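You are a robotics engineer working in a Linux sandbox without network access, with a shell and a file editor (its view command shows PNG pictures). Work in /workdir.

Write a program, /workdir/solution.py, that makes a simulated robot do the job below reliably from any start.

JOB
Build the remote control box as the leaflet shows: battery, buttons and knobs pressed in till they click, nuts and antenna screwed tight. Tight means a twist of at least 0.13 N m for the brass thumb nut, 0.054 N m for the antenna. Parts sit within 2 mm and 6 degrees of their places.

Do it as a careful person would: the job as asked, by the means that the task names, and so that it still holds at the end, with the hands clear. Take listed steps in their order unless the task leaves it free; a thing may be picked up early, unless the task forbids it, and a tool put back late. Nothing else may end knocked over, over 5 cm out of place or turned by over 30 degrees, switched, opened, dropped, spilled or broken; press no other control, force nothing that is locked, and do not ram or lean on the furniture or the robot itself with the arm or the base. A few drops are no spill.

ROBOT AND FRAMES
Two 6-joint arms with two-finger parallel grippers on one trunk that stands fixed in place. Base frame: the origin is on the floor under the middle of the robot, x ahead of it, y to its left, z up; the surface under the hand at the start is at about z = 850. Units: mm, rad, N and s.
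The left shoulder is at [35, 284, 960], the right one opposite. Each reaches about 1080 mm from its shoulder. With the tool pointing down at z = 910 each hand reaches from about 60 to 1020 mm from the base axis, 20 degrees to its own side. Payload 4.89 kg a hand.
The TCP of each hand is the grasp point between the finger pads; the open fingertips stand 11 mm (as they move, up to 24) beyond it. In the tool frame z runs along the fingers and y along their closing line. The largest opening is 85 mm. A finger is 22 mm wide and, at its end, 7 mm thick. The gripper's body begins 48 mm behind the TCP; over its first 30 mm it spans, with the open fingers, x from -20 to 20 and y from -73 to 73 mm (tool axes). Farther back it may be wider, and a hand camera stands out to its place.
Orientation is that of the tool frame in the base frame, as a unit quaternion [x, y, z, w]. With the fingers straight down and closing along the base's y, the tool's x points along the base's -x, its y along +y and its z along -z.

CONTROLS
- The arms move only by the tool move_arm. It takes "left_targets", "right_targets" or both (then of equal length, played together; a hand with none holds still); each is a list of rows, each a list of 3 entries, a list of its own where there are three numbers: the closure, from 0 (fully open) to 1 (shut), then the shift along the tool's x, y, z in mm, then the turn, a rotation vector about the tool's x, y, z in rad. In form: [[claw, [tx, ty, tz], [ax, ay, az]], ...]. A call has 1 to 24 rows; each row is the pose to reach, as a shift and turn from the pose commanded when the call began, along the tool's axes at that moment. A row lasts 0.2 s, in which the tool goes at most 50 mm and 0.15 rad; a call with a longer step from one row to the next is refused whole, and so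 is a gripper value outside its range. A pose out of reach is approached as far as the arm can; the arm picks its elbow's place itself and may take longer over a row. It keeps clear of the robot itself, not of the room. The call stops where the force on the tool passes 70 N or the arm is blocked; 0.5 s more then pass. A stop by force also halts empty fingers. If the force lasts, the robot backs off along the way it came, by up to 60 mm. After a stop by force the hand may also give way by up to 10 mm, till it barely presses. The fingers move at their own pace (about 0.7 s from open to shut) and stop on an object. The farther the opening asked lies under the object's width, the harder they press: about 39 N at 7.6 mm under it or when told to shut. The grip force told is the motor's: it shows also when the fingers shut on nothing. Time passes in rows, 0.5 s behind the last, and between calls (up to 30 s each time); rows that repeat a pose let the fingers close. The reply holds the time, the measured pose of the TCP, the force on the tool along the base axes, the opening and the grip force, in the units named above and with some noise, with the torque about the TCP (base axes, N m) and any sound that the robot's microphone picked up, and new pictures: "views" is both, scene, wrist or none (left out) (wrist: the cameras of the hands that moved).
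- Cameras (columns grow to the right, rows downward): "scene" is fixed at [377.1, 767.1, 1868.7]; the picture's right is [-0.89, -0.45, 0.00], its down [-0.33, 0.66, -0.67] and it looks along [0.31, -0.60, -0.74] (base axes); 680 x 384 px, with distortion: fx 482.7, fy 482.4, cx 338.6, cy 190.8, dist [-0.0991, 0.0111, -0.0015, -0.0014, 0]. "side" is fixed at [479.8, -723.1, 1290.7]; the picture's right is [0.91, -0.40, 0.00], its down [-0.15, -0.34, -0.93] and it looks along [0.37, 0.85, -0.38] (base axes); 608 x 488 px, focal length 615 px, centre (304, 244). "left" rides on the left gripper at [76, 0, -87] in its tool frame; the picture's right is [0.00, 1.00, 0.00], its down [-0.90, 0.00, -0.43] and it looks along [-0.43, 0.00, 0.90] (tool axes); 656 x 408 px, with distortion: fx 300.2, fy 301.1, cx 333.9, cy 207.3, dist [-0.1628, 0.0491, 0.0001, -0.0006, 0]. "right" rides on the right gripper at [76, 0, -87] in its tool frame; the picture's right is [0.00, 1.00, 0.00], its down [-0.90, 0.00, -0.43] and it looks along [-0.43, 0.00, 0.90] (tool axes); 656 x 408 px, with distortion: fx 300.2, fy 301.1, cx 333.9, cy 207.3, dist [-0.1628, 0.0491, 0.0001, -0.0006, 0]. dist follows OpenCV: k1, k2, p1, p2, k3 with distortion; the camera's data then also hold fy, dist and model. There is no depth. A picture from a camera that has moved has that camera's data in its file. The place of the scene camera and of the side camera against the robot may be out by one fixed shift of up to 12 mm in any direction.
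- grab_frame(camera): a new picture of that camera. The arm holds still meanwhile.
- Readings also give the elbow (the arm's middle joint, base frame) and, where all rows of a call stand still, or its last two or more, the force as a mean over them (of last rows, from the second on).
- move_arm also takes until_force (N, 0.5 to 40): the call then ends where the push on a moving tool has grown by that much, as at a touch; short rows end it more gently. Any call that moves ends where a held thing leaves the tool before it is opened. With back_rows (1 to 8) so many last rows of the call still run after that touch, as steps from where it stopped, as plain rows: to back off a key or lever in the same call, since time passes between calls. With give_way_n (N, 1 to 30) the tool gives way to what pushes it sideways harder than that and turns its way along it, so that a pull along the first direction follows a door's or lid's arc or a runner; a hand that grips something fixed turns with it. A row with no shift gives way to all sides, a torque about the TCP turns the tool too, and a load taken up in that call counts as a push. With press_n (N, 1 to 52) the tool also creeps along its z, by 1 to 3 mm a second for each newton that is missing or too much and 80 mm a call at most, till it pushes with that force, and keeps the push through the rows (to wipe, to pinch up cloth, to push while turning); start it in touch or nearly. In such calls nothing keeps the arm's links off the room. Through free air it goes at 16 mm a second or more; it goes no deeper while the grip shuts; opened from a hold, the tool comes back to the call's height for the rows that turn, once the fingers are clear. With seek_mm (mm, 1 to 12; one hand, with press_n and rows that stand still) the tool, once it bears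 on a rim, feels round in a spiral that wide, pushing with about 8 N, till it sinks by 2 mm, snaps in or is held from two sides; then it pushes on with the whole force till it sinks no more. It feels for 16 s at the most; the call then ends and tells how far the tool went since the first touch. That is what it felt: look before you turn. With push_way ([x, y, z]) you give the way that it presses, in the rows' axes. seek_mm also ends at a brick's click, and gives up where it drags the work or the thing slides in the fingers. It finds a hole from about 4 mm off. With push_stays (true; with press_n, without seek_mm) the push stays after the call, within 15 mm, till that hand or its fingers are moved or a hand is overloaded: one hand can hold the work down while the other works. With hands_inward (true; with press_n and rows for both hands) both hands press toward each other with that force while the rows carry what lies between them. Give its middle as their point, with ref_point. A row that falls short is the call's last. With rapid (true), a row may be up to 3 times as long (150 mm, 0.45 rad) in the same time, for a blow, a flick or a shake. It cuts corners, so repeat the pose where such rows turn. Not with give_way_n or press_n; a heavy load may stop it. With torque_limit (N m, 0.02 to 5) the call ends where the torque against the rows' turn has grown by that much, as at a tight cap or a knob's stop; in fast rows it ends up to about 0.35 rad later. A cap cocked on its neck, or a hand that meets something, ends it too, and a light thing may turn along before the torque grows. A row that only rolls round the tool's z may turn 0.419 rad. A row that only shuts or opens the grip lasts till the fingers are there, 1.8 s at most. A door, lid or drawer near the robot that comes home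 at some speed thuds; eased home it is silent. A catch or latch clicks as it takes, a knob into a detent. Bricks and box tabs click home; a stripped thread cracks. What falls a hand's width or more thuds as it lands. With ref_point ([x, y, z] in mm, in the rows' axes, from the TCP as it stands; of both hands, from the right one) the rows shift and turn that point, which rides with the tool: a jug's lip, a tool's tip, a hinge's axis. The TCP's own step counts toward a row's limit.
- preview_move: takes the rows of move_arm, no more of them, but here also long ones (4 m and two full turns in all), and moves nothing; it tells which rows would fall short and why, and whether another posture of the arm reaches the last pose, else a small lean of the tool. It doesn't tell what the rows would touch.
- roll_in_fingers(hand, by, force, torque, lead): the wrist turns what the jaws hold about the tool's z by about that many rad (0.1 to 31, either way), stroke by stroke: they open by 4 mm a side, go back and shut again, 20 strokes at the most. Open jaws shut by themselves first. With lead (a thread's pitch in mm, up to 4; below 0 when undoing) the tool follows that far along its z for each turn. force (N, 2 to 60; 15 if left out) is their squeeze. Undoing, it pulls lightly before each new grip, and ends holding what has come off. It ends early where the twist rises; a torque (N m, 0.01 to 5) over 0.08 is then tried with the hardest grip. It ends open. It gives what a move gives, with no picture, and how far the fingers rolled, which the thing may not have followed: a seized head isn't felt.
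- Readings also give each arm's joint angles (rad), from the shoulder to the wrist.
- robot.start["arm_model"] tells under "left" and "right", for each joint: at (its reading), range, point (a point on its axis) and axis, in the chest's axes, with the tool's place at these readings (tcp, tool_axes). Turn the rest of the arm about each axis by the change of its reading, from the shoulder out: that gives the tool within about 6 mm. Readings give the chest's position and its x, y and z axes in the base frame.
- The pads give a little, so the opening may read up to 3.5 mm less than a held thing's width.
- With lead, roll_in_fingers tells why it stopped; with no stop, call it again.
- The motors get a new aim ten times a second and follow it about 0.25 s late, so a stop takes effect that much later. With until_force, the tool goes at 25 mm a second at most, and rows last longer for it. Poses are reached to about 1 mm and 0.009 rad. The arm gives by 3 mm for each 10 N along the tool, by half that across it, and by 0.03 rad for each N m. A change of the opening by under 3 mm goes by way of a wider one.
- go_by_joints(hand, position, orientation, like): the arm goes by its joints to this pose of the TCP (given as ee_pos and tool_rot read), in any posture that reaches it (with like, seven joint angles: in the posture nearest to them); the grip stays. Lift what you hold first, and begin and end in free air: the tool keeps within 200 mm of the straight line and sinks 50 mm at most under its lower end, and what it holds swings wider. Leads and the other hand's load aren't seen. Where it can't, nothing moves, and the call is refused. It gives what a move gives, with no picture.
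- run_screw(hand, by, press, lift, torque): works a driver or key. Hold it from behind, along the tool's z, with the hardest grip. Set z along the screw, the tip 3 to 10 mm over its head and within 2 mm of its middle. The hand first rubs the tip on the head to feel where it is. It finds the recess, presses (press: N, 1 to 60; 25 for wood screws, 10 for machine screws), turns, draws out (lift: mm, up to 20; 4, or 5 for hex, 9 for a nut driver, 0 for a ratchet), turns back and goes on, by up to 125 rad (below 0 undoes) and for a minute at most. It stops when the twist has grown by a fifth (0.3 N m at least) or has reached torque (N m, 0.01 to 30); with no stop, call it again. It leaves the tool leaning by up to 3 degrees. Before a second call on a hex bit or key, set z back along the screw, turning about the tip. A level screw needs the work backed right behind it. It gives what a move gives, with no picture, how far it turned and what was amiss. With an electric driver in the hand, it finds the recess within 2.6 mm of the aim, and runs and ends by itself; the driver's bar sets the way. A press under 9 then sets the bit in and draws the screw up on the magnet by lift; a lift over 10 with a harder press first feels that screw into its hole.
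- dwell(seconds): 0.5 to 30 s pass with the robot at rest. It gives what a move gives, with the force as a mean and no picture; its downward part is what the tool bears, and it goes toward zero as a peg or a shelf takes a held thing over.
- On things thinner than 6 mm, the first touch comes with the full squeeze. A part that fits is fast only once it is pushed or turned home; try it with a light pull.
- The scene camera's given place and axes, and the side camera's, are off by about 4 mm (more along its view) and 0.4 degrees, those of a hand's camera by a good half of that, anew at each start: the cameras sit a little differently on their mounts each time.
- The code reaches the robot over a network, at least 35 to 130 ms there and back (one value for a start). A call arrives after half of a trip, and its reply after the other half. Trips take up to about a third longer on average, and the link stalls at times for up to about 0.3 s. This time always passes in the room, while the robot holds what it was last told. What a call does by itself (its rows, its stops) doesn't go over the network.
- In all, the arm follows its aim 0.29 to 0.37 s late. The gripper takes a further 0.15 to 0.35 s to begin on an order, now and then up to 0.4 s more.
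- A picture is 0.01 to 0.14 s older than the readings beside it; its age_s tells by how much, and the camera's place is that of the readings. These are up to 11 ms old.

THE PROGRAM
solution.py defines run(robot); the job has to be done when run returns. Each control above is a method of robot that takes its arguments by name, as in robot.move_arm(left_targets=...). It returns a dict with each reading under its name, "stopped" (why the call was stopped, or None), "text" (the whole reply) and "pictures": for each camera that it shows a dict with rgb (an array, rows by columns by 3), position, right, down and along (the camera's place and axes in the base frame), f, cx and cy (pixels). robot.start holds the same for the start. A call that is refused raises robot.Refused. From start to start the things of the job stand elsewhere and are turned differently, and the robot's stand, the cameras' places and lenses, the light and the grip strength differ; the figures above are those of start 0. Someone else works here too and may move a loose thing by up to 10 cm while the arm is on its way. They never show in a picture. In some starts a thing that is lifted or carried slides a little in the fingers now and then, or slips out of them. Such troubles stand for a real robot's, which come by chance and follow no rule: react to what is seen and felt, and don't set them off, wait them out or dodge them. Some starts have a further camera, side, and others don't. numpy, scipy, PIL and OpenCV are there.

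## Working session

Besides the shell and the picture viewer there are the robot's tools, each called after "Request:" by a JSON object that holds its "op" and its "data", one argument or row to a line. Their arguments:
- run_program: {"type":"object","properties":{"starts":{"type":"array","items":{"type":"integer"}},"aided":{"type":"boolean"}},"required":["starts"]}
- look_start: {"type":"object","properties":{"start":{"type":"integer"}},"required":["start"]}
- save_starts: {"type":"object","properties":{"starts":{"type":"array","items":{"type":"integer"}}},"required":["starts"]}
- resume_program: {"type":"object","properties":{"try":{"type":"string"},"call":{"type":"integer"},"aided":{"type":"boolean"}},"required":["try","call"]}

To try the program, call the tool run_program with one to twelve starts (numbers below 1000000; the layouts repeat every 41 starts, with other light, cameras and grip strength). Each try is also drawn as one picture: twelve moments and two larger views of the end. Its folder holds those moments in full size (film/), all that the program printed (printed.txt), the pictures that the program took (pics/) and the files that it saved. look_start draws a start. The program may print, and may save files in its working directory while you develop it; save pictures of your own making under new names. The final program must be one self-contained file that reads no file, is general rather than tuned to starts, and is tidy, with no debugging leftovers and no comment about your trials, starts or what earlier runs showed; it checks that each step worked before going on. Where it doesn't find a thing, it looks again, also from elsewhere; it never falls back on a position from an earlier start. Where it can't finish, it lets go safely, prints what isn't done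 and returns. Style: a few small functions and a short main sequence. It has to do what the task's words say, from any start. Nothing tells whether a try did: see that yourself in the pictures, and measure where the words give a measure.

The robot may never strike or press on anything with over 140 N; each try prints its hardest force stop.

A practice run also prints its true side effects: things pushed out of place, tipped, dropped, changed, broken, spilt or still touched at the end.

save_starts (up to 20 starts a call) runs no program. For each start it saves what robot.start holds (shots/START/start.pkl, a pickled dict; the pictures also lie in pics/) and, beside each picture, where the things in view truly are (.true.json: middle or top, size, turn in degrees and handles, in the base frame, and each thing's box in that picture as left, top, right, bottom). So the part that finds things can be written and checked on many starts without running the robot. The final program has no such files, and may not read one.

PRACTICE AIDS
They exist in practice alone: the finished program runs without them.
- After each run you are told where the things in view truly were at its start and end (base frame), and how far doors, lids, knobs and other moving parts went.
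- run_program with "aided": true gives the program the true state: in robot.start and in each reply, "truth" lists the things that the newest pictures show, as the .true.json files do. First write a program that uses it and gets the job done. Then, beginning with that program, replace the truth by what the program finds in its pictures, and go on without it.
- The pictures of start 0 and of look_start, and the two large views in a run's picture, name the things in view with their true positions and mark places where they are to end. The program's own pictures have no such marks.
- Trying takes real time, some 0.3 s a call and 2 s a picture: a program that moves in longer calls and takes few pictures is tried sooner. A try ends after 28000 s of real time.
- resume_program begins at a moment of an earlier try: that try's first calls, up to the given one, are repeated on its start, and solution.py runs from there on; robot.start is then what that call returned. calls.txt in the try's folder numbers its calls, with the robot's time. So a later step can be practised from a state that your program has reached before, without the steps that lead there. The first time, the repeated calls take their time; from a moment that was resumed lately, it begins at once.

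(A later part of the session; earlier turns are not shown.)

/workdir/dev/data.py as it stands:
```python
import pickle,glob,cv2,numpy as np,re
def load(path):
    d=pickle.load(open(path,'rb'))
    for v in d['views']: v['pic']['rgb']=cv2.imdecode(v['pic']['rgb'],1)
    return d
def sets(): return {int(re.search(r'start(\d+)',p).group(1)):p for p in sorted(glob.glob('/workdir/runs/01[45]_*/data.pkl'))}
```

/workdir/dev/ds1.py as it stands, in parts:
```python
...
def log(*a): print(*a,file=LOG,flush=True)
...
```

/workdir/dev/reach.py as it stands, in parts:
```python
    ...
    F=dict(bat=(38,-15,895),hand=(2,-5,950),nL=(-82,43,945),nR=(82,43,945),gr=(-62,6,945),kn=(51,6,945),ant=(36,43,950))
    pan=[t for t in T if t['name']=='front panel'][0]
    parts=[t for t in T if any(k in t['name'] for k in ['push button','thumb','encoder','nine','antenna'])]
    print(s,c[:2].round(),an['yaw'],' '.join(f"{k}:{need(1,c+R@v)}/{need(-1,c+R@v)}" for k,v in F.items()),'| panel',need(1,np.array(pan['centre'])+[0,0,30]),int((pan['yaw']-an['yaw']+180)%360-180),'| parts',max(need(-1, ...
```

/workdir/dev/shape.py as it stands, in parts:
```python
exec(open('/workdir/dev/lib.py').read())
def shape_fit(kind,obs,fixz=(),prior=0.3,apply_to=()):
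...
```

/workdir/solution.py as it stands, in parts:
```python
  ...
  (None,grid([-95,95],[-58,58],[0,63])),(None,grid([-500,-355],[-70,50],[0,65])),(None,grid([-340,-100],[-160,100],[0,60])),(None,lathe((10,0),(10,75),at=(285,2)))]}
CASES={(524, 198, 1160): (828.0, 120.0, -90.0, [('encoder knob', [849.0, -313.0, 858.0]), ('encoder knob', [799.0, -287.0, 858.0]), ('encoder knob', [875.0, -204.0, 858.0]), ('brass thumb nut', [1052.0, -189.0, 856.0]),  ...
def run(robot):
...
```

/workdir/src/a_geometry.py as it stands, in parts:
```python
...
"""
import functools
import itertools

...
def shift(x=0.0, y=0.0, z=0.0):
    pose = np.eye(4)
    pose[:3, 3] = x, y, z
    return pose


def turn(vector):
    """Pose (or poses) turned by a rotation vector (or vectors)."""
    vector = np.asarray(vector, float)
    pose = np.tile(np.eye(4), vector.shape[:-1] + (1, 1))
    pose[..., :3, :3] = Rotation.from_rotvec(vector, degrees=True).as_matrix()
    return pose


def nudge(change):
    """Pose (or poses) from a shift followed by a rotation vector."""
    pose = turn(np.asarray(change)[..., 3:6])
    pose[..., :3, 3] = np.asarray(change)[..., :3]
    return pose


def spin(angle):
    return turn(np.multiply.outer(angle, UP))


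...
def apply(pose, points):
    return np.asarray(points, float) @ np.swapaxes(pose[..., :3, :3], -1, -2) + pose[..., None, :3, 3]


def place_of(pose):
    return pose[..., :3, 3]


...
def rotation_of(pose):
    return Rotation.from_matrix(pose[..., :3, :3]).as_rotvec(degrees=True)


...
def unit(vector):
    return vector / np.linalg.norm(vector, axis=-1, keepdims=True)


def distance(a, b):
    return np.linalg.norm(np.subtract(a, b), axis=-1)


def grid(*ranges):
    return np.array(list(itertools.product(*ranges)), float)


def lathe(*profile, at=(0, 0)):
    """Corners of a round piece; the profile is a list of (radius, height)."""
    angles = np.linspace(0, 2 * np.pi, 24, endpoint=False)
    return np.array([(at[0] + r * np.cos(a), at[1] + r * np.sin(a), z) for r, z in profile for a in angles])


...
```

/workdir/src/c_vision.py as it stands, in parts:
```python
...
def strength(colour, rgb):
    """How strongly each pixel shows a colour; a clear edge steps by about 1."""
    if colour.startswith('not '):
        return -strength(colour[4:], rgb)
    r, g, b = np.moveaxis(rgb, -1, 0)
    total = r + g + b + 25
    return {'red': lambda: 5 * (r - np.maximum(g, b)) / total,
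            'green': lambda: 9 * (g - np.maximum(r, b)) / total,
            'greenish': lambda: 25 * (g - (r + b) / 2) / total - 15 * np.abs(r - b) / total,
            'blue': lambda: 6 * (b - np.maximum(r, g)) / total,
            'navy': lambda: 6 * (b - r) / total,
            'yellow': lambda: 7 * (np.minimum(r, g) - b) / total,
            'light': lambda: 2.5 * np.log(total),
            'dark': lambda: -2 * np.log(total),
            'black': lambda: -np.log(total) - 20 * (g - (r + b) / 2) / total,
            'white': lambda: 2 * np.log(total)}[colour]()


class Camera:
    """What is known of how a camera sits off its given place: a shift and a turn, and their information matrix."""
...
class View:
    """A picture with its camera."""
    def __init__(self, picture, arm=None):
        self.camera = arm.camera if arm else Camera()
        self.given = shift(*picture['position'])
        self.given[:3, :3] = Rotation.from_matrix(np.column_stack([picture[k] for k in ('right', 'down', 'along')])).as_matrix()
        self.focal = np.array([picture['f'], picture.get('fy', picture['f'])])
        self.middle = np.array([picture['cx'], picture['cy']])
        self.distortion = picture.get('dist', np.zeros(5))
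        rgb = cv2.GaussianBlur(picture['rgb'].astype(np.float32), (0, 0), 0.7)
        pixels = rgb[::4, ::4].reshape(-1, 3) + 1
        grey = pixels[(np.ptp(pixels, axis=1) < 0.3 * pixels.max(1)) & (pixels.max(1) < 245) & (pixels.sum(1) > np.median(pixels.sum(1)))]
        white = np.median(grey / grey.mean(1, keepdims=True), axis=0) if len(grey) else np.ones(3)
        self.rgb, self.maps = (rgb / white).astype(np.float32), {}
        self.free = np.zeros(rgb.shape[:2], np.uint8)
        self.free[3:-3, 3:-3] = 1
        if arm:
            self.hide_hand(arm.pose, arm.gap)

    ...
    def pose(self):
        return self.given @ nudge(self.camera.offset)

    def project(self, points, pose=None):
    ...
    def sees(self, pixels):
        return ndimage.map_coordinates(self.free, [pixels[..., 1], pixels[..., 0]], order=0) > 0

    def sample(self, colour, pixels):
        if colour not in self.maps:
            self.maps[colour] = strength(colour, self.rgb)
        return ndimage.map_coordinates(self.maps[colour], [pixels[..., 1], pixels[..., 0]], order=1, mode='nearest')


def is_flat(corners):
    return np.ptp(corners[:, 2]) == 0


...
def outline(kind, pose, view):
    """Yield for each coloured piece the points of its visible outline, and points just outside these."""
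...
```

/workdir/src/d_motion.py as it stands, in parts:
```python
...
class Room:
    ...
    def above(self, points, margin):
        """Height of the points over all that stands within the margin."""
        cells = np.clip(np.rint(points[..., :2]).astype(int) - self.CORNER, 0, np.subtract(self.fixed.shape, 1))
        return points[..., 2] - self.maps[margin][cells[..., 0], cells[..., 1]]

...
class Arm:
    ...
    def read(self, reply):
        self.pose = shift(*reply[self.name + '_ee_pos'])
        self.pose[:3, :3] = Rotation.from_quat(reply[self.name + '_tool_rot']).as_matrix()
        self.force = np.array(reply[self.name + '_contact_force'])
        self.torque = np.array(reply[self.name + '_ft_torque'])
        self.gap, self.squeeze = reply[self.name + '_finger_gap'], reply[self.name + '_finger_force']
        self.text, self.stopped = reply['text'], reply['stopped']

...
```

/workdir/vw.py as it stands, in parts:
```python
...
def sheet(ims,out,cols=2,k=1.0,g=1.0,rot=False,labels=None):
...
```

View /workdir/v/a.png

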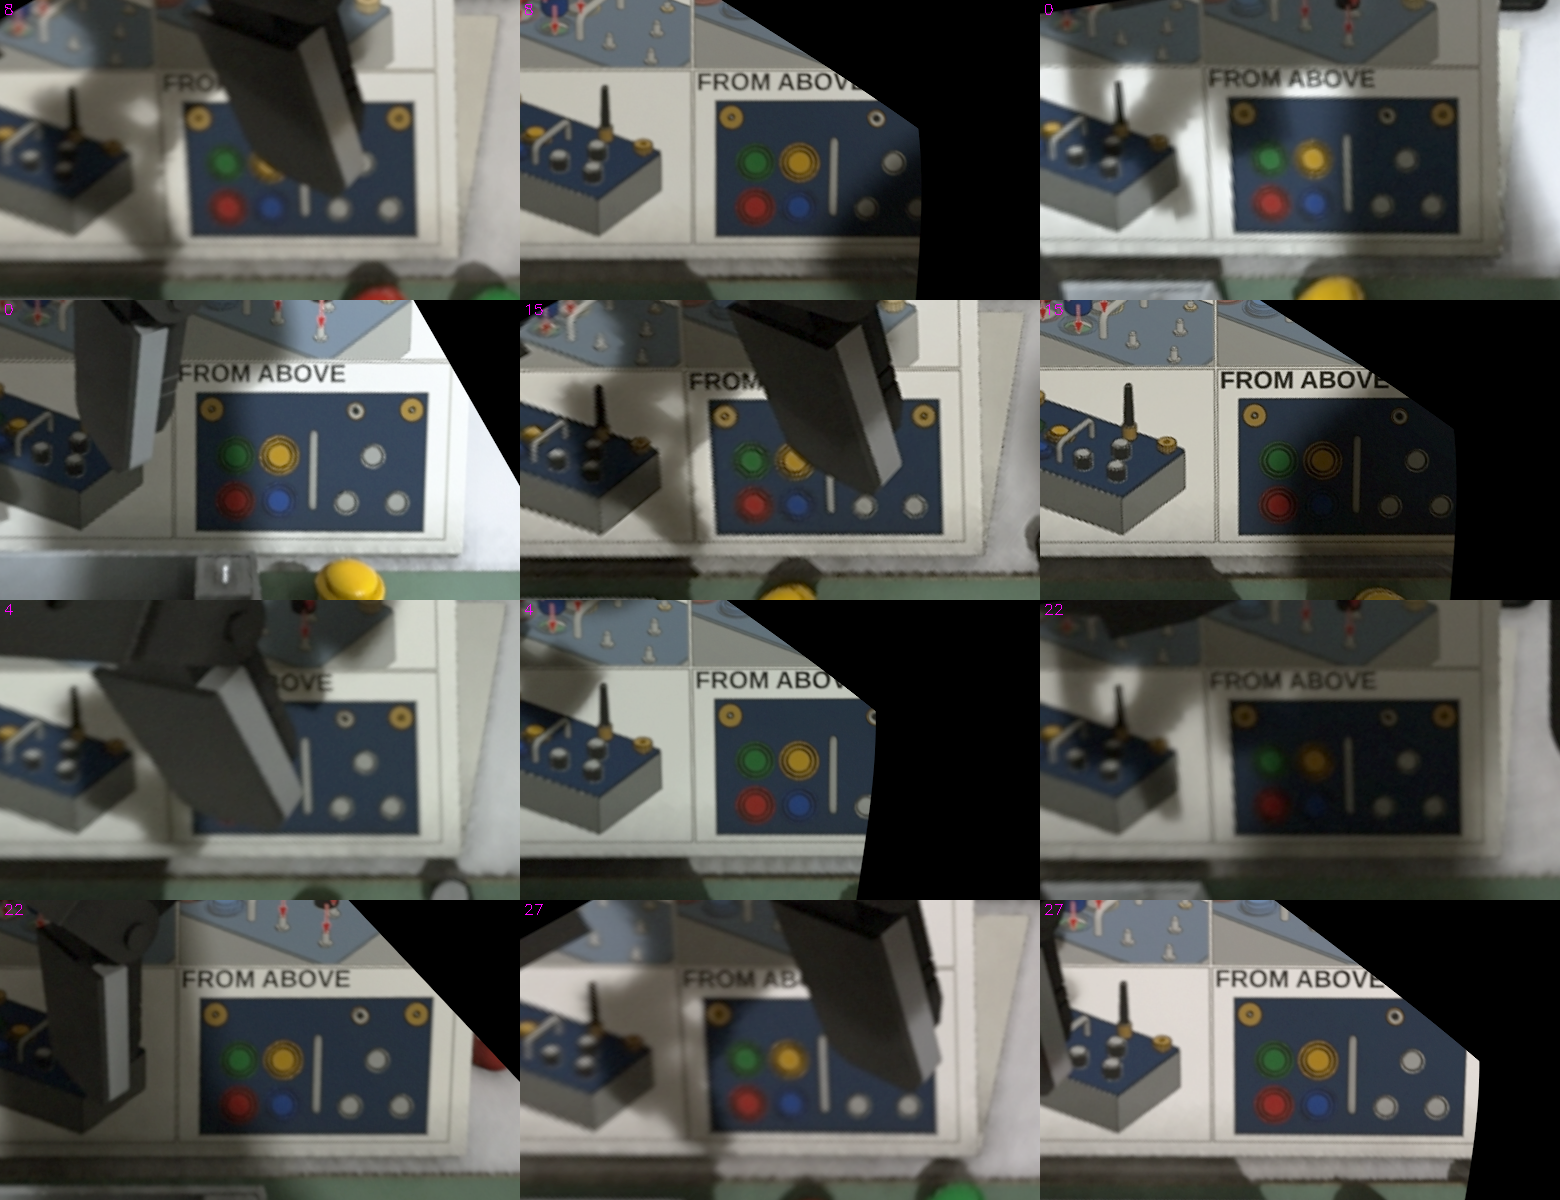

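```bash
cd /workdir && mkdir -p old && cp -r src old/src1 && cat > src/b_shapes.py <<'E'


# ---------------------------------------------------------------- shapes

class Piece:
    """A convex piece of a thing, with the colour that sets it off (None: no outline to look for).
    A piece without thickness is a mark on a face."""

    def __init__(self, colour, corners):
        self.colour, self.corners = colour, corners
        self.solid = np.ptp(corners[:, 2]) > 0
        self.planes = np.unique(ConvexHull(corners).equations.round(5), axis=0) if self.solid else None

    def crossing(self, origin, ways):
        """Where lines enter and leave the piece; they miss it where the first is not the smaller."""
        rate = ways @ self.planes[:, :3].T + 1e-9
        at = -(origin @ self.planes[:, :3].T + self.planes[:, 3]) / rate
        return np.where(rate < 0, at, -np.inf).max(-1), np.where(rate > 0, at, np.inf).min(-1)


RINGS = {'yellow': (-26, 6), 'blue': (-26, -32), 'green': (-62, 6), 'red': (-62, -32)}
SHAFTS = [(51, 6), (30, -32), (72, -32)]
STUDS = [(-82, 43), (82, 43)]
POST = (36, 43)
BOARD_TOP, CASE_FLOOR, PANEL_FACE = 9, 12, 58
LEAFLET = shift(0, 104, 0) @ turn([63, 0, 0])

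# A shape's origin is the middle of its foot. The panel's is the middle of its face, the leaflet's is the
# middle of its face's lower edge, and those of the case, the board and the furniture lie on the table.
SHAPES = {kind: [Piece(*piece) for piece in pieces] for kind, pieces in {
    **{colour + ' button': [(colour, lathe((11, 0), (12, 1), (12, 20))), (colour, lathe((14, 20), (14, 23))),
                            (colour, lathe((11, 23), (11, 26.5), (9.5, 28)))] for colour in RINGS},
    'nut': [('yellow', lathe((10, 0), (10, 12)))],
    'knob': [('dark', lathe((10, 0), (10, 16))), ('light', lathe((8, 16.1)))],
    'antenna': [('yellow', lathe((7.5, 0), (7.5, 16))), ('black', lathe((5, 16), (4, 62), (2, 65)))],
    'battery': [('red', grid([-23, -11], [-13.2, 13.2], [0, 17.5])), ('red', grid([-23, -11], [-13.2, 13.2], [17.6])),
                ('white', grid([-11, 24], [-13.2, 13.2], [0, 17.5]))],
    'panel': [('navy', grid([-95, 95], [-58, 58], [-3, 0])),
              *[(colour, lathe((16.5, 0.1), at=at)) for colour, at in RINGS.items()],
              *[('not ' + colour, lathe((14.3, 0.1), at=at)) for colour, at in RINGS.items()],
              ('light', grid([-65, -7], [38.8, 45.2], [0.1])), ('light', grid([40.3, 61.7], [-13.2, -8.8], [0.1])),
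              ('light', grid([20.4, 39.6], [-52.2, -47.2], [0.1])), ('light', grid([61.3, 82.7], [-52, -47], [0.1])),
              *[('dark', lathe((2.8, 0.1), at=at)) for at in STUDS],
              (None, grid([-1, 5], [-39, 27], [0, 27])), (None, lathe((6, 0), (3, 8), at=POST)),
              *[(None, lathe((6, 0), (3, 14.5), at=at)) for at in SHAFTS]],
    'case': [('green', grid([-80, -14.3], [-44, 26], [13, 14.5])), ('red', grid([7.7, 13.8], [-21.4, 4.8], [12, 27.3])),
             ('dark', grid([13.1, 66.6], [-23.6, 8.3], [11.5, 19])),
             *[piece for x, y in (([-95, 95], [-58, -55]), ([-95, 95], [55, 58]), ([-95, -92], [-58, 58]), ([92, 95], [-58, 58]))
               for piece in ((None, grid(x, y, [9, 53.9])), ('light', grid(x, y, [54])))],
             *[(None, grid([x - 10, x + 10], [y - 10, y + 12], [12, 54])) for x, y in STUDS],
             *[(None, lathe((2.5, 54), (2.5, 63), at=at)) for at in STUDS],
             (None, grid([-92, 92], [-55, 55], [9, 12]))],
    'board': [('greenish', grid([-312, 312], [-92, 92], [0, BOARD_TOP]))],
    'leaflet': [('dark', grid([76, 188], [14, 80], [0.1])),
                (None, np.vstack([grid([-211, 211], [-2, 297], [0]), grid([-211, 211], [88], [-172])]))],
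    'furniture': [(None, grid([-265, 265], [320, 500], [0, 355])), (None, grid([-900, 900], [465, 600], [0, 900])),
                  (None, grid([-500, -355], [-70, 50], [0, 65]))],
}.items()}


class Thing:
    """A shape at a pose."""

    def __init__(self, kind, pose, pieces=None):
        self.kind, self.pose, self.pieces = kind, pose, pieces or SHAPES[kind]

    def at(self, pose):
        return Thing(self.kind, pose, self.pieces)

    def point(self, x=0, y=0, z=0):
        return place_of(self.pose @ shift(x, y, z))

    @property
    def corners(self):
        return np.vstack([piece.corners for piece in self.pieces])

    @property
    def middle(self):
        return self.point(z=self.pieces[0].corners[:, 2].max() * 0.6)

    def hides(self, points, eye):
        back = np.linalg.inv(self.pose)
        eye, points = apply(back, [eye]), apply(back, points)
        spans = [piece.crossing(eye, points - eye) for piece in self.pieces if piece.solid]
        return np.any([(enter < leave) & (enter < 1) & (leave > 0) for enter, leave in spans], axis=0)
E
python - <<'E'
s=open('/workdir/src/c_vision.py').read()
i=s.index('def is_flat')
s=s[:i]+'''def outline(thing, view):
    """Yield for each coloured piece the points of its visible outline, and points just outside these."""
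    eye = place_of(np.linalg.inv(thing.pose) @ view.pose)
    for piece in thing.pieces:
        if piece.colour is None or not (piece.solid or unit(eye - piece.corners[0])[2] > 0.2):
            continue
        local = apply(np.linalg.inv(view.pose) @ thing.pose, piece.corners)
        order = cv2.convexHull((local[:, :2] / local[:, 2:]).astype(np.float32), returnPoints=False).ravel()
        loop = piece.corners[np.append(order, order[0])]
        run = np.append(0, np.cumsum(distance(loop[1:], loop[:-1])))
        count = int(np.clip(run[-1] / 2.5, 12, 90))
        at = (np.arange(count) + 0.5) * run[-1] / count
        edge = np.searchsorted(run, at) - 1
        tangents = unit(loop[edge + 1] - loop[edge])
        points = loop[edge] + tangents * (at - run[edge])[:, None]
        outside = points + 0.6 * unit(np.cross(tangents, points - eye))
        shown = np.ones(count, bool)
        for other in thing.pieces:
            if other.solid and other is not piece:
                enter, leave = other.crossing(eye, outside - eye)
                shown &= (enter >= leave) | ((enter > 0.992) & (other.colour != piece.colour))
        yield piece.colour, points[shown], outside[shown]


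def find_edges(thing, view, reach):
    """Look for the thing's outline within so many pixels. Returns its points, their normals in the
    picture, the pixels where the edge was found, how clear it is there and how far off."""
    found = [np.zeros((0, 9))]
    offsets = np.arange(-reach - 1.5, reach + 1.6, 0.5)
    for colour, points, outside in outline(thing, view):
        pixels, beyond = view.project(apply(thing.pose, np.stack([points, outside])))
        normals = unit(beyond - pixels)
        profile = view.sample(colour, pixels[:, None] + normals[:, None] * offsets[:, None])
        steps = profile[:, :-6] - profile[:, 6:]
        steps = np.abs(steps) if colour == 'white' else steps
        rows, best = np.arange(len(steps)), (steps * np.exp(-(offsets[3:-3] / reach) ** 2 / 2))[:, 1:-1].argmax(1) + 1
        near = np.maximum(steps - 0.7 * steps[rows, best, None], 0) * (np.abs(np.arange(steps.shape[1]) - best[:, None]) < 4)
        miss = (near * offsets[3:-3]).sum(1) / (near.sum(1) + 1e-9)
        rows = np.column_stack([points, normals, pixels + normals * miss[:, None], np.clip(steps[rows, best], 0, 1), miss])
        found.append(rows[view.sees(pixels)])
    found = np.vstack(found)
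    return found[:, :3], found[:, 3:5], found[:, 5:7], found[:, 7], found[:, 8]


def fit(thing, views, freedom, reaches=(8, 5, 3, 2, 2), calibrate=False):
    """Move a thing until its outline lies on the edges in the views. `freedom` says how far its pose may
    be off along and about its own axes. With `calibrate` the camera's offset is refined too."""
    camera, change = views[0].camera, np.zeros(12)
    prior = block_diag(np.diag(1 / np.maximum(freedom, 1e-3) ** 2), camera.information)
    size, offset = 12 if calibrate else 6, camera.offset.copy()
    for reach in reaches:
        information, pull = prior[:size, :size].copy(), -(prior @ change)[:size]
        trials = change + np.vstack([np.zeros(12), 0.01 * np.eye(12)[:size]])
        poses = thing.pose @ nudge(trials)
        for view in views:
            points, normals, pixels, clear, miss = find_edges(thing.at(poses[0]), view, reach)
            cameras = view.given @ nudge(offset + trials[:, 6:]) if calibrate else view.pose
            errors = ((view.project(apply(poses, points), cameras) - pixels) * normals).sum(-1)
            slopes = (errors[1:] - errors[0]) / 0.01
            weights = clear ** 2 / (1 + (3 * miss / reach) ** 2)
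            information += slopes * weights @ slopes.T
            pull -= slopes * weights @ errors[0]
        change[:size] += np.linalg.solve(information, pull)
        if calibrate:
            camera.offset = offset + change[6:]
    if calibrate:
        camera.information = np.linalg.inv(np.linalg.inv(information)[6:, 6:])
    return thing.at(thing.pose @ nudge(change))


def support(thing, views):
    """The share of the thing's outline that the views bear out; a short outline counts for less."""
    clear, miss = np.hstack([find_edges(thing, view, 3)[3:] for view in views])
    return float((clear * np.exp(-(miss / 1.3) ** 2)).sum() / (len(clear) + 12))


def search(kind, colour, views, centre, sides, yaws=(0,), hidden=(), cell=2.0):
    """Slide the shape's pieces of one colour over the views as seen from above. The area is given by a pose
    at the height of the shape's origin and half its sides. Returns the likely poses, the best first."""
    corners = np.vstack([piece.corners for piece in SHAPES[kind] if piece.colour == colour])
    radius = distance(corners[:, :2], 0).max() + 4 * cell
    x, y = np.meshgrid(*[np.arange(-side - radius, side + radius, cell) for side in sides])
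    points = apply(centre, np.stack([x, y, 0 * x + np.quantile(corners[:, 2], 0.6)], -1))
    total, count = np.zeros((2, *x.shape), np.float32)
    for view in views:
        pixels = view.project(points)
        seen = view.sees(pixels)
        for thing in hidden:
            seen[seen] = ~thing.hides(points[seen], place_of(view.pose))
        values = view.sample(colour, pixels)
        total += seen * (values if colour in ('light', 'dark') else np.clip(values, 0, 1))
        count += seen
    image, seen = total / np.maximum(count, 1), (count > 0).astype(np.float32)
    half, scores = int(radius / cell), []
    for yaw in yaws:
        inside = np.zeros((2 * half + 1,) * 2, np.float32)
        cv2.fillConvexPoly(inside, cv2.convexHull(np.rint(apply(spin(yaw), corners)[:, :2] / cell + half).astype(np.int32)), 1)
        around = cv2.dilate(inside, cv2.getStructuringElement(cv2.MORPH_ELLIPSE, (7, 7))) - inside
        (sum_in, seen_in), (sum_out, seen_out) = [[cv2.filter2D(layer, -1, mask / mask.sum()) for layer in (image, seen)]
                                                  for mask in (inside, around)]
        scores.append((sum_in / (seen_in + 1e-3) - sum_out / (seen_out + 1e-3)) * np.minimum(1, 1.5 * np.minimum(seen_in, seen_out)))
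    score, which = np.max(scores, 0) * (np.abs(x) <= sides[0]) * (np.abs(y) <= sides[1]), np.argmax(scores, 0)
    peaks = zip(*np.nonzero((score == ndimage.maximum_filter(score, 11)) & (score > 0.15)))
    return [centre @ shift(x[p], y[p]) @ spin(yaws[which[p]]) for p in sorted(peaks, key=lambda p: -score[p])]
'''
open('/workdir/src/c_vision.py','w').write(s)
s=open('/workdir/src/a_geometry.py').read().replace('import functools\n','')
open('/workdir/src/a_geometry.py','w').write(s)
E
cat > dev/lib.py <<'E'
import sys,glob,types,time; sys.path[:0]=['/workdir/dev','/workdir']
from data import *; from vw import sheet
for f in sorted(glob.glob('/workdir/src/*.py')): exec(compile(open(f).read(),f,'exec'))
np.set_printoptions(precision=2,suppress=True,linewidth=200)
def mkviews(d,cams=None):
    cams=cams or {'left':Camera(),'right':Camera()}; out=[]
    for v in d['views']:
        w=View(v['pic'],types.SimpleNamespace(camera=cams[v['arm']],pose=v['tool'],gap=v['opening'],held=v.get('held'))); w.tag=v['tag']; w.raw=v['pic']['rgb']; w.truth=v.get('truth') or []; w.arm=v['arm']; w.tool=v['tool']; out.append(w)
    return out,cams
def dataset(s):
    d=load(sets()[s]); V,c=mkviews(d); PP=pickle.load(open('/workdir/dev/poses.pkl','rb'))[s]
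    for n in c: c[n].offset,c[n].information=PP['cams'][n]
    return V,PP['C'],PP['P']
def draw(view,things,k=2,box=None,g=0.7,found=False):
    im=(255*(view.raw/255.)**g).astype(np.uint8); im=cv2.resize(im,None,fx=k,fy=k,interpolation=cv2.INTER_CUBIC)
    e=cv2.Canny(cv2.resize(view.free*255,None,fx=k,fy=k),50,100)>0; im[e]=(0,255,255)
    for t in things:
        P,N,X,W,M=find_edges(t,view,3)
        U=view.project(apply(t.pose,P))
        for u,x,w,m in zip(U,X,W,M):
            q=w*np.exp(-(m/1.3)**2)
            cv2.circle(im,tuple((((x if found else u)+.5)*k*16-8).astype(int)),14,(255,int(255*q),0) if q<0.6 else (0,255,0),-1,cv2.LINE_AA,4)
    if box:
        c=view.project(things[0].middle[None])[0]
        im=cv2.getRectSubPix(im,(int(box[0]*k),int(box[1]*k)),tuple(map(float,c*k)))
    return im
def kind_of(name):
    return {'brass thumb nut':'nut','encoder knob':'knob','nine-volt battery':'battery','front panel':'panel','antenna':'antenna','control case':'case'}.get(name, name.replace(' push','') if 'push button' in name else None)
def shape_fit(obs,prior=0.3,round_=False,fix=()):
    """obs: list of (thing, view): bounding-box corrections per piece"""
    pcs=obs[0][0].pieces; col=[i for i,p in enumerate(pcs) if p.colour]; A={i:[] for i in col}
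    for t,view in obs:
        P,N,X,W,M=find_edges(t,view,2.5); pose=t.pose
        eye=place_of(np.linalg.inv(pose)@view.pose)
        idx=[i for i in col if pcs[i].solid or unit(eye-pcs[i].corners[0])[2]>0.2]
        ids=np.concatenate([np.full(len(p),i)[view.sees(view.project(apply(pose,p)))] for i,(c,p,o) in zip(idx,outline(t,view))])
        U=view.project(apply(pose,P)); J=np.stack([((view.project(apply(pose,P+0.01*e))-U)*N).sum(1)/0.01 for e in np.eye(3)],1)
        for i in col:
            k=ids==i; c=pcs[i].corners; lo,hi=c.min(0),c.max(0); u=np.where(hi>lo,(P[k]-lo)/np.maximum(hi-lo,1e-9),0.5)
            if round_:
                jr=(J[k][:,:2]*unit(P[k][:,:2])).sum(1); A[i].append(np.c_[jr*(1-u[:,2]),jr*u[:,2],J[k][:,2]*(1-u[:,2]),J[k][:,2]*u[:,2],M[k],W[k]**2/(1+M[k]**2)])
            else: A[i].append(np.c_[J[k]*(1-u),J[k]*u,M[k],W[k]**2/(1+M[k]**2)])
    for i in col:
        a=np.vstack(A[i]); J,m,w=a[:,:-2],a[:,-2],a[:,-1]
        x=np.linalg.solve(J.T*w@J+prior*np.eye(J.shape[1]),J.T*w@m); c=pcs[i].corners
        print('  ',i,pcs[i].colour,len(a),('dr_lo dr_hi dz_lo dz_hi',x) if round_ else ('lo',c.min(0)+x[:3],'hi',c.max(0)+x[3:]))
E
rm dev/shape.py
cat > /tmp/a.py <<'E'
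exec(open('/workdir/dev/lib.py').read())
import collections
obs=collections.defaultdict(list); ims=[];lab=[]
for s in sets():
    V,C,P=dataset(s)
    L=[t for v in V for t in v.truth if 'leaflet' in t['name']][0]
    l=apply(np.linalg.inv(C),[L['centre']])[0]
    vs=[v for v in V if v.tag in('survey','caseR')]
    t=Thing('leaflet',C@shift(l[0],l[1]-200.5,0)@LEAFLET); obs['leaflet']+=[(t,v) for v in vs]
    f=fit(t,vs,[5,5,5,5,2,2]); print(s,place_of(np.linalg.inv(t.pose)@f.pose),rotation_of(np.linalg.inv(t.pose)@f.pose),support(f,vs))
    tags=[]
    for v in V:
        if isinstance(v.tag,tuple) and v.tag not in tags: tags.append(v.tag)
    for tag in tags:
        vs=[v for v in V if v.tag==tag]; k=kind_of(tag[0])
        t=min([t for t in vs[-1].truth if t['name']==tag[0]],key=lambda t:distance(t['centre'],tag[1]))
        if t['tilt']>2: continue
        th=Thing(k,shift(*t['centre'][:2],t['foot_top_z'][0])@spin(t['yaw'] if k=='battery' else 0))
        f=fit(th,vs,[3,3,0,0,0,3 if k=='battery' else 0])
        obs[k.split()[-1]]+=[(f,v) for v in vs]
        obs['e'+k.split()[-1]].append([*(place_of(f.pose)-place_of(th.pose))[:2],support(f,vs)])
        if s in (0,22): ims.append(draw(vs[0],[f],k=3,box=(66,66))); lab.append(k)
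for k in obs:
    if k[0]=='e': a=np.array(obs[k]); print(k,len(a),a.mean(0),a.std(0),a.min(0))
    else: print(k); shape_fit(obs[k],round_=k not in('leaflet','battery'))
sheet(ims,'v/a.png',cols=7,rot=True,labels=lab)
E
python /tmp/a.py
```

```text
30 [0.63 3.52 7.45] [-4.62  0.79 -0.51] 0.7846233005476523
0 [2.01 2.91 2.64] [-5.15 -0.41 -0.06] 0.7674974029918123
14 [4.14 1.88 0.81] [-5.24 -0.23  0.39] 0.6972756753873756
15 [3.6  0.66 0.85] [-3.6  -0.3   0.18] 0.768595778954435
21 [3.54 1.77 1.54] [-4.17 -0.44  0.33] 0.8234551589190979
22 [2.89 1.71 3.07] [-4.18 -0.22  0.18] 0.8120846720087291
27 [1.33 3.03 0.14] [-3.24 -0.85 -0.39] 0.7604558577797906
3 [3.01 1.78 2.35] [-5.95 -0.54  0.22] 0.7864032956637933
4 [2.62 3.64 5.67] [-5.7   0.41 -0.25] 0.8393535055413736
8 [1.58 1.7  2.82] [-5.79 -0.8   0.09] 0.8429015754182974
leaflet
   0 dark 2854 ('lo', array([77.59, 14.37,  0.2 ]), 'hi', array([189.17,  81.72,   0.2 ]))
button
   0 red 1350 ('dr_lo dr_hi dz_lo dz_hi', array([-0.23,  0.4 ,  1.66,  0.28]))
   1 red 2105 ('dr_lo dr_hi dz_lo dz_hi', array([-0.1 , -0.26, -0.11, -0.29]))
   2 red 111 ('dr_lo dr_hi dz_lo dz_hi', array([-0.01,  0.01, -0.14, -0.54]))
ebutton 38 [-0.09 -0.42  0.37] [0.92 0.83 0.14] [-2.52 -1.63  0.05]
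nut
   0 yellow 1224 ('dr_lo dr_hi dz_lo dz_hi', array([-0.15,  0.04,  2.35, -0.57]))
enut 18 [ 0.66 -0.17  0.35] [0.76 0.67 0.09] [-1.07 -1.43  0.23]
knob
   0 dark 1924 ('dr_lo dr_hi dz_lo dz_hi', array([-0.39, -0.06,  0.05, -0.31]))
   1 light 1040 ('dr_lo dr_hi dz_lo dz_hi', array([-0.15, -0.15, -0.67, -0.67]))
eknob 26 [-0.18 -0.26  0.6 ] [0.57 0.54 0.1 ] [-0.97 -1.56  0.39]
antenna
   0 yellow 540 ('dr_lo dr_hi dz_lo dz_hi', array([-0.14,  0.51,  2.06, -1.02]))
   1 black 959 ('dr_lo dr_hi dz_lo dz_hi', array([ 0.2 , -0.5 , -2.58,  0.31]))
eantenna 10 [-0.18 -0.12  0.5 ] [0.74 0.54 0.07] [-1.39 -1.18  0.39]
battery
   0 red 575 ('lo', array([-22.66, -12.92,   0.2 ]), 'hi', array([-11.13,  12.99,  17.27]))
   1 red 272 ('lo', array([-22.93, -13.05,  16.76]), 'hi', array([-10.99,  13.23,  16.76]))
   2 white 877 ('lo', array([-10.98, -13.11,   0.33]), 'hi', array([23.06, 13.12, 17.04]))
ebattery 8 [ 0.14 -0.83  0.56] [1.12 1.43 0.08] [-1.57 -2.13  0.4 ]
```

View /workdir/v/a.png

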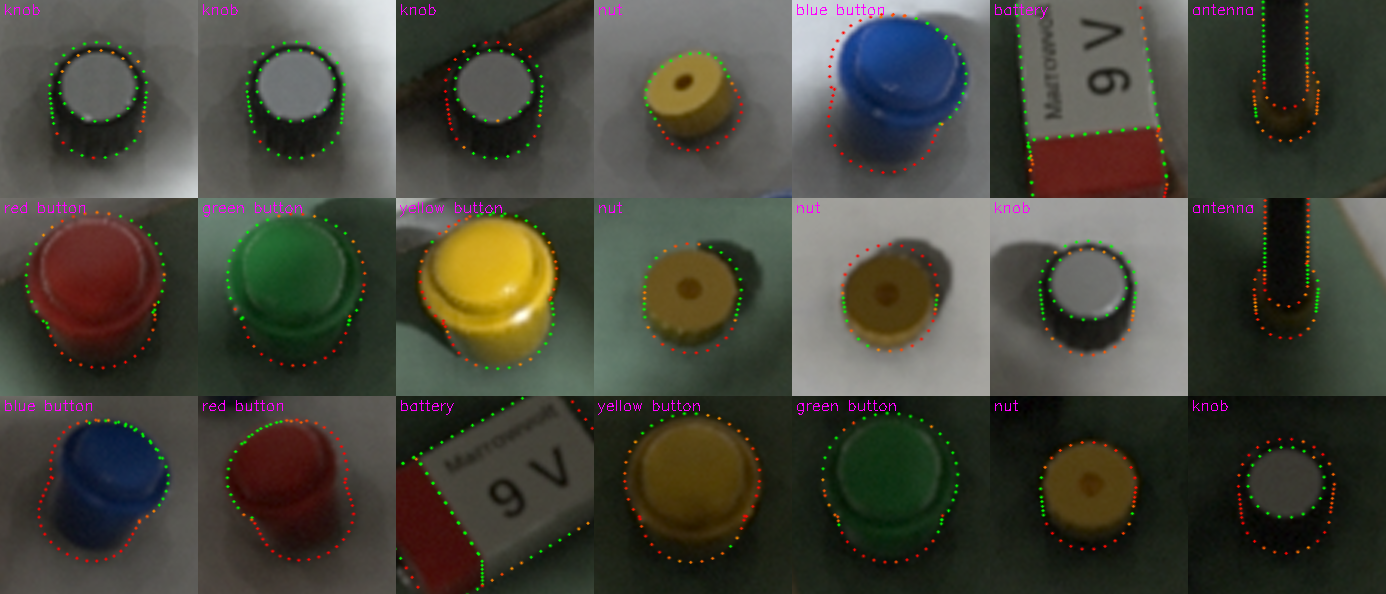

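```bash
cd /workdir && python - <<'E'
s=open('/workdir/src/c_vision.py').read()
i=s.index('def find_edges'); j=s.index('def fit(')
s=s[:i]+'''def find_edges(thing, view, reach):
    """Look for the thing's outline within so many pixels: a sharp change with the right colour on the inside.
    Returns its points, their normals in the picture, the pixels where it was found, how clear and how far off."""
    found = [np.zeros((0, 9))]
    offsets = np.arange(-reach - 2.5, reach + 2.6, 0.5)
    for colour, points, outside in outline(thing, view):
        pixels, beyond = view.project(apply(thing.pose, np.stack([points, outside])))
        normals = unit(beyond - pixels)
        rgb = view.sample(pixels[:, None] + normals[:, None] * offsets[:, None])
        shade = strength(colour, rgb)
        gate = np.clip(3 * (shade[:, :-10] - shade[:, 10:]), 0, 1) if colour != 'any' else 0.8
        sharp = distance(np.log(rgb[:, 3:-7] + 8), np.log(rgb[:, 7:-3] + 8))
        steps, slopes = gate * np.tanh(2.2 * sharp), distance(rgb[:, 4:-6], rgb[:, 6:-4])
        rows, best = np.arange(len(steps)), (steps * np.exp(-(offsets[5:-5] / reach) ** 2 / 4)).argmax(1)
        slopes *= np.abs(np.arange(steps.shape[1]) - best[:, None]) < 5
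        near = np.maximum(slopes - 0.7 * slopes.max(1, keepdims=True), 0)
        miss = (near * offsets[5:-5]).sum(1) / (near.sum(1) + 1e-9)
        rows = np.column_stack([points, normals, pixels + normals * miss[:, None], steps[rows, best], miss])
        found.append(rows[view.sees(pixels)])
    found = np.vstack(found)
    return found[:, :3], found[:, 3:5], found[:, 5:7], found[:, 7], found[:, 8]


'''+s[j:]
s=s.replace('''    def sample(self, colour, pixels):
        if colour not in self.maps:
            self.maps[colour] = strength(colour, self.rgb)
        return ndimage.map_coordinates(self.maps[colour], [pixels[..., 1], pixels[..., 0]], order=1, mode='nearest')
''','''    def sample(self, pixels):
        if not pixels.size:
            return np.zeros((*pixels.shape[:2], 3))
        return cv2.remap(self.rgb, pixels.astype(np.float32), None, cv2.INTER_LINEAR, borderMode=cv2.BORDER_REPLICATE)
''').replace("self.rgb, self.maps = (rgb / white).astype(np.float32), {}","self.rgb = (rgb / white).astype(np.float32)")
s=s.replace("values = view.sample(colour, pixels)","values = strength(colour, view.sample(pixels))").replace("'white': lambda: 2 * np.log(total)}","'any': lambda: 0 * total}")
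open('/workdir/src/c_vision.py','w').write(s)
s=open('/workdir/src/b_shapes.py').read()
s=s.replace("('white', grid([-11, 24]","('any', grid([-11, 23.5]").replace("""'nut': [('yellow', lathe((10, 0), (10, 12)))],""","""'nut': [('yellow', lathe((10, 0), (10, 12))), ('any', lathe((9.8, 12.1))), ('dark', lathe((2.5, 12.1)))],""")
s=s.replace("turn([63, 0, 0])","turn([59, 0, 0])")
open('/workdir/src/b_shapes.py','w').write(s)
E
python /tmp/a.py
```

```text
30 [0.28 3.2  8.49] [-1.58  1.02 -0.69] 0.6845974748290656
0 [1.91 2.82 4.49] [-2.4  -0.22 -0.05] 0.680923592521758
14 [4.31 2.07 5.47] [-2.79  0.95  0.41] 0.6402092643635584
15 [3.78 0.83 2.03] [ 0.54  0.12 -0.03] 0.7317196474933731
21 [3.48 1.72 3.42] [-1.36 -0.16  0.35] 0.7701520749910877
22 [2.91 1.42 4.03] [-0.87 -0.15  0.27] 0.746150073781468
27 [1.64 2.25 1.54] [ 1.29 -0.35 -0.28] 0.7232156360551942
3 [3.08 1.39 3.77] [-2.23 -0.1   0.21] 0.7231478981303541
4 [2.63 4.37 9.66] [-2.69  1.32 -0.52] 0.7821007606155274
8 [1.52 1.37 4.5 ] [-2.07 -0.29  0.  ] 0.7704741681735958
leaflet
   0 dark 2825 ('lo', array([77.35, 14.37,  1.45]), 'hi', array([189.2 ,  81.48,   1.45]))
button
   0 red 1351 ('dr_lo dr_hi dz_lo dz_hi', array([-0.47,  0.3 ,  0.5 ,  0.21]))
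   1 red 2107 ('dr_lo dr_hi dz_lo dz_hi', array([-0.22, -0.35,  0.18, -0.63]))
   2 red 111 ('dr_lo dr_hi dz_lo dz_hi', array([-0.18,  0.08, -0.35, -0.79]))
ebutton 38 [-0.17 -0.23  0.36] [0.65 1.14 0.09] [-1.9  -1.46  0.06]
nut
   0 yellow 1224 ('dr_lo dr_hi dz_lo dz_hi', array([-0.56, -0.23,  0.18, -0.41]))
   1 any 864 ('dr_lo dr_hi dz_lo dz_hi', array([-0.09, -0.09, -0.34, -0.34]))
   2 dark 432 ('dr_lo dr_hi dz_lo dz_hi', array([-0.02, -0.02, -0.21, -0.21]))
enut 18 [-0.21 -0.31  0.48] [0.53 0.56 0.05] [-1.25 -1.21  0.38]
knob
   0 dark 1924 ('dr_lo dr_hi dz_lo dz_hi', array([-0.13, -0.13,  0.19, -0.65]))
   1 light 1040 ('dr_lo dr_hi dz_lo dz_hi', array([-0.22, -0.22, -0.26, -0.26]))
eknob 26 [-0.21 -0.21  0.6 ] [0.56 0.52 0.1 ] [-1.04 -1.44  0.38]
antenna
   0 yellow 540 ('dr_lo dr_hi dz_lo dz_hi', array([-0.23, -0.13, -0.49, -0.42]))
   1 black 959 ('dr_lo dr_hi dz_lo dz_hi', array([ 0.05, -0.26, -2.41,  0.5 ]))
eantenna 10 [-0.21 -0.21  0.54] [0.67 0.54 0.05] [-1.08 -1.26  0.49]
battery
   0 red 575 ('lo', array([-22.92, -12.85,   0.31]), 'hi', array([-10.94,  12.95,  17.19]))
   1 red 272 ('lo', array([-23.09, -12.98,  16.88]), 'hi', array([-10.85,  13.08,  16.88]))
   2 any 863 ('lo', array([-10.99, -12.98,   0.36]), 'hi', array([22.43, 13.01, 17.06]))
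ebattery 8 [ 0.13 -0.86  0.51] [1.28 1.48 0.06] [-1.82 -2.26  0.4 ]
```

View /workdir/v/a.png

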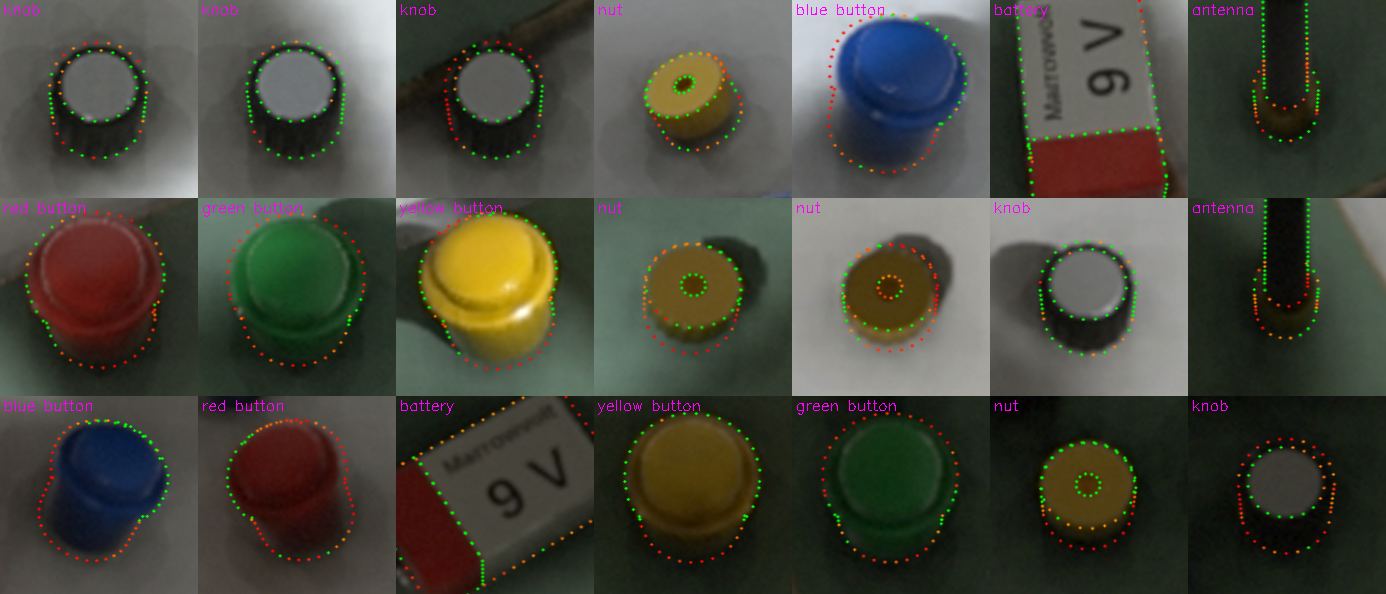

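```bash
cd /workdir && cat > /tmp/b.py <<'E'
exec(open('/workdir/dev/lib.py').read())
ims=[];lab=[]
for s in (3,21,22,15):
    V,C,P=dataset(s)
    for v in V:
        if isinstance(v.tag,tuple) and ((s==3 and 'blue' in v.tag[0]) or (s==21 and 'green' in v.tag[0]) or (s==22 and ('blue' in v.tag[0] or 'red' in v.tag[0]))or (s==15 and ('yellow' in v.tag[0] or 'red' in v.tag[0]))):
            u=v.project(np.array([v.tag[1]]))[0]
            ims.append(cv2.getRectSubPix(v.raw,(76,76),tuple(map(float,u)))); lab.append(s)
sheet(ims,'v/a.png',cols=4,k=5,g=0.6,rot=True,labels=lab)
E
python /tmp/b.py
```

```text
(no output)
```

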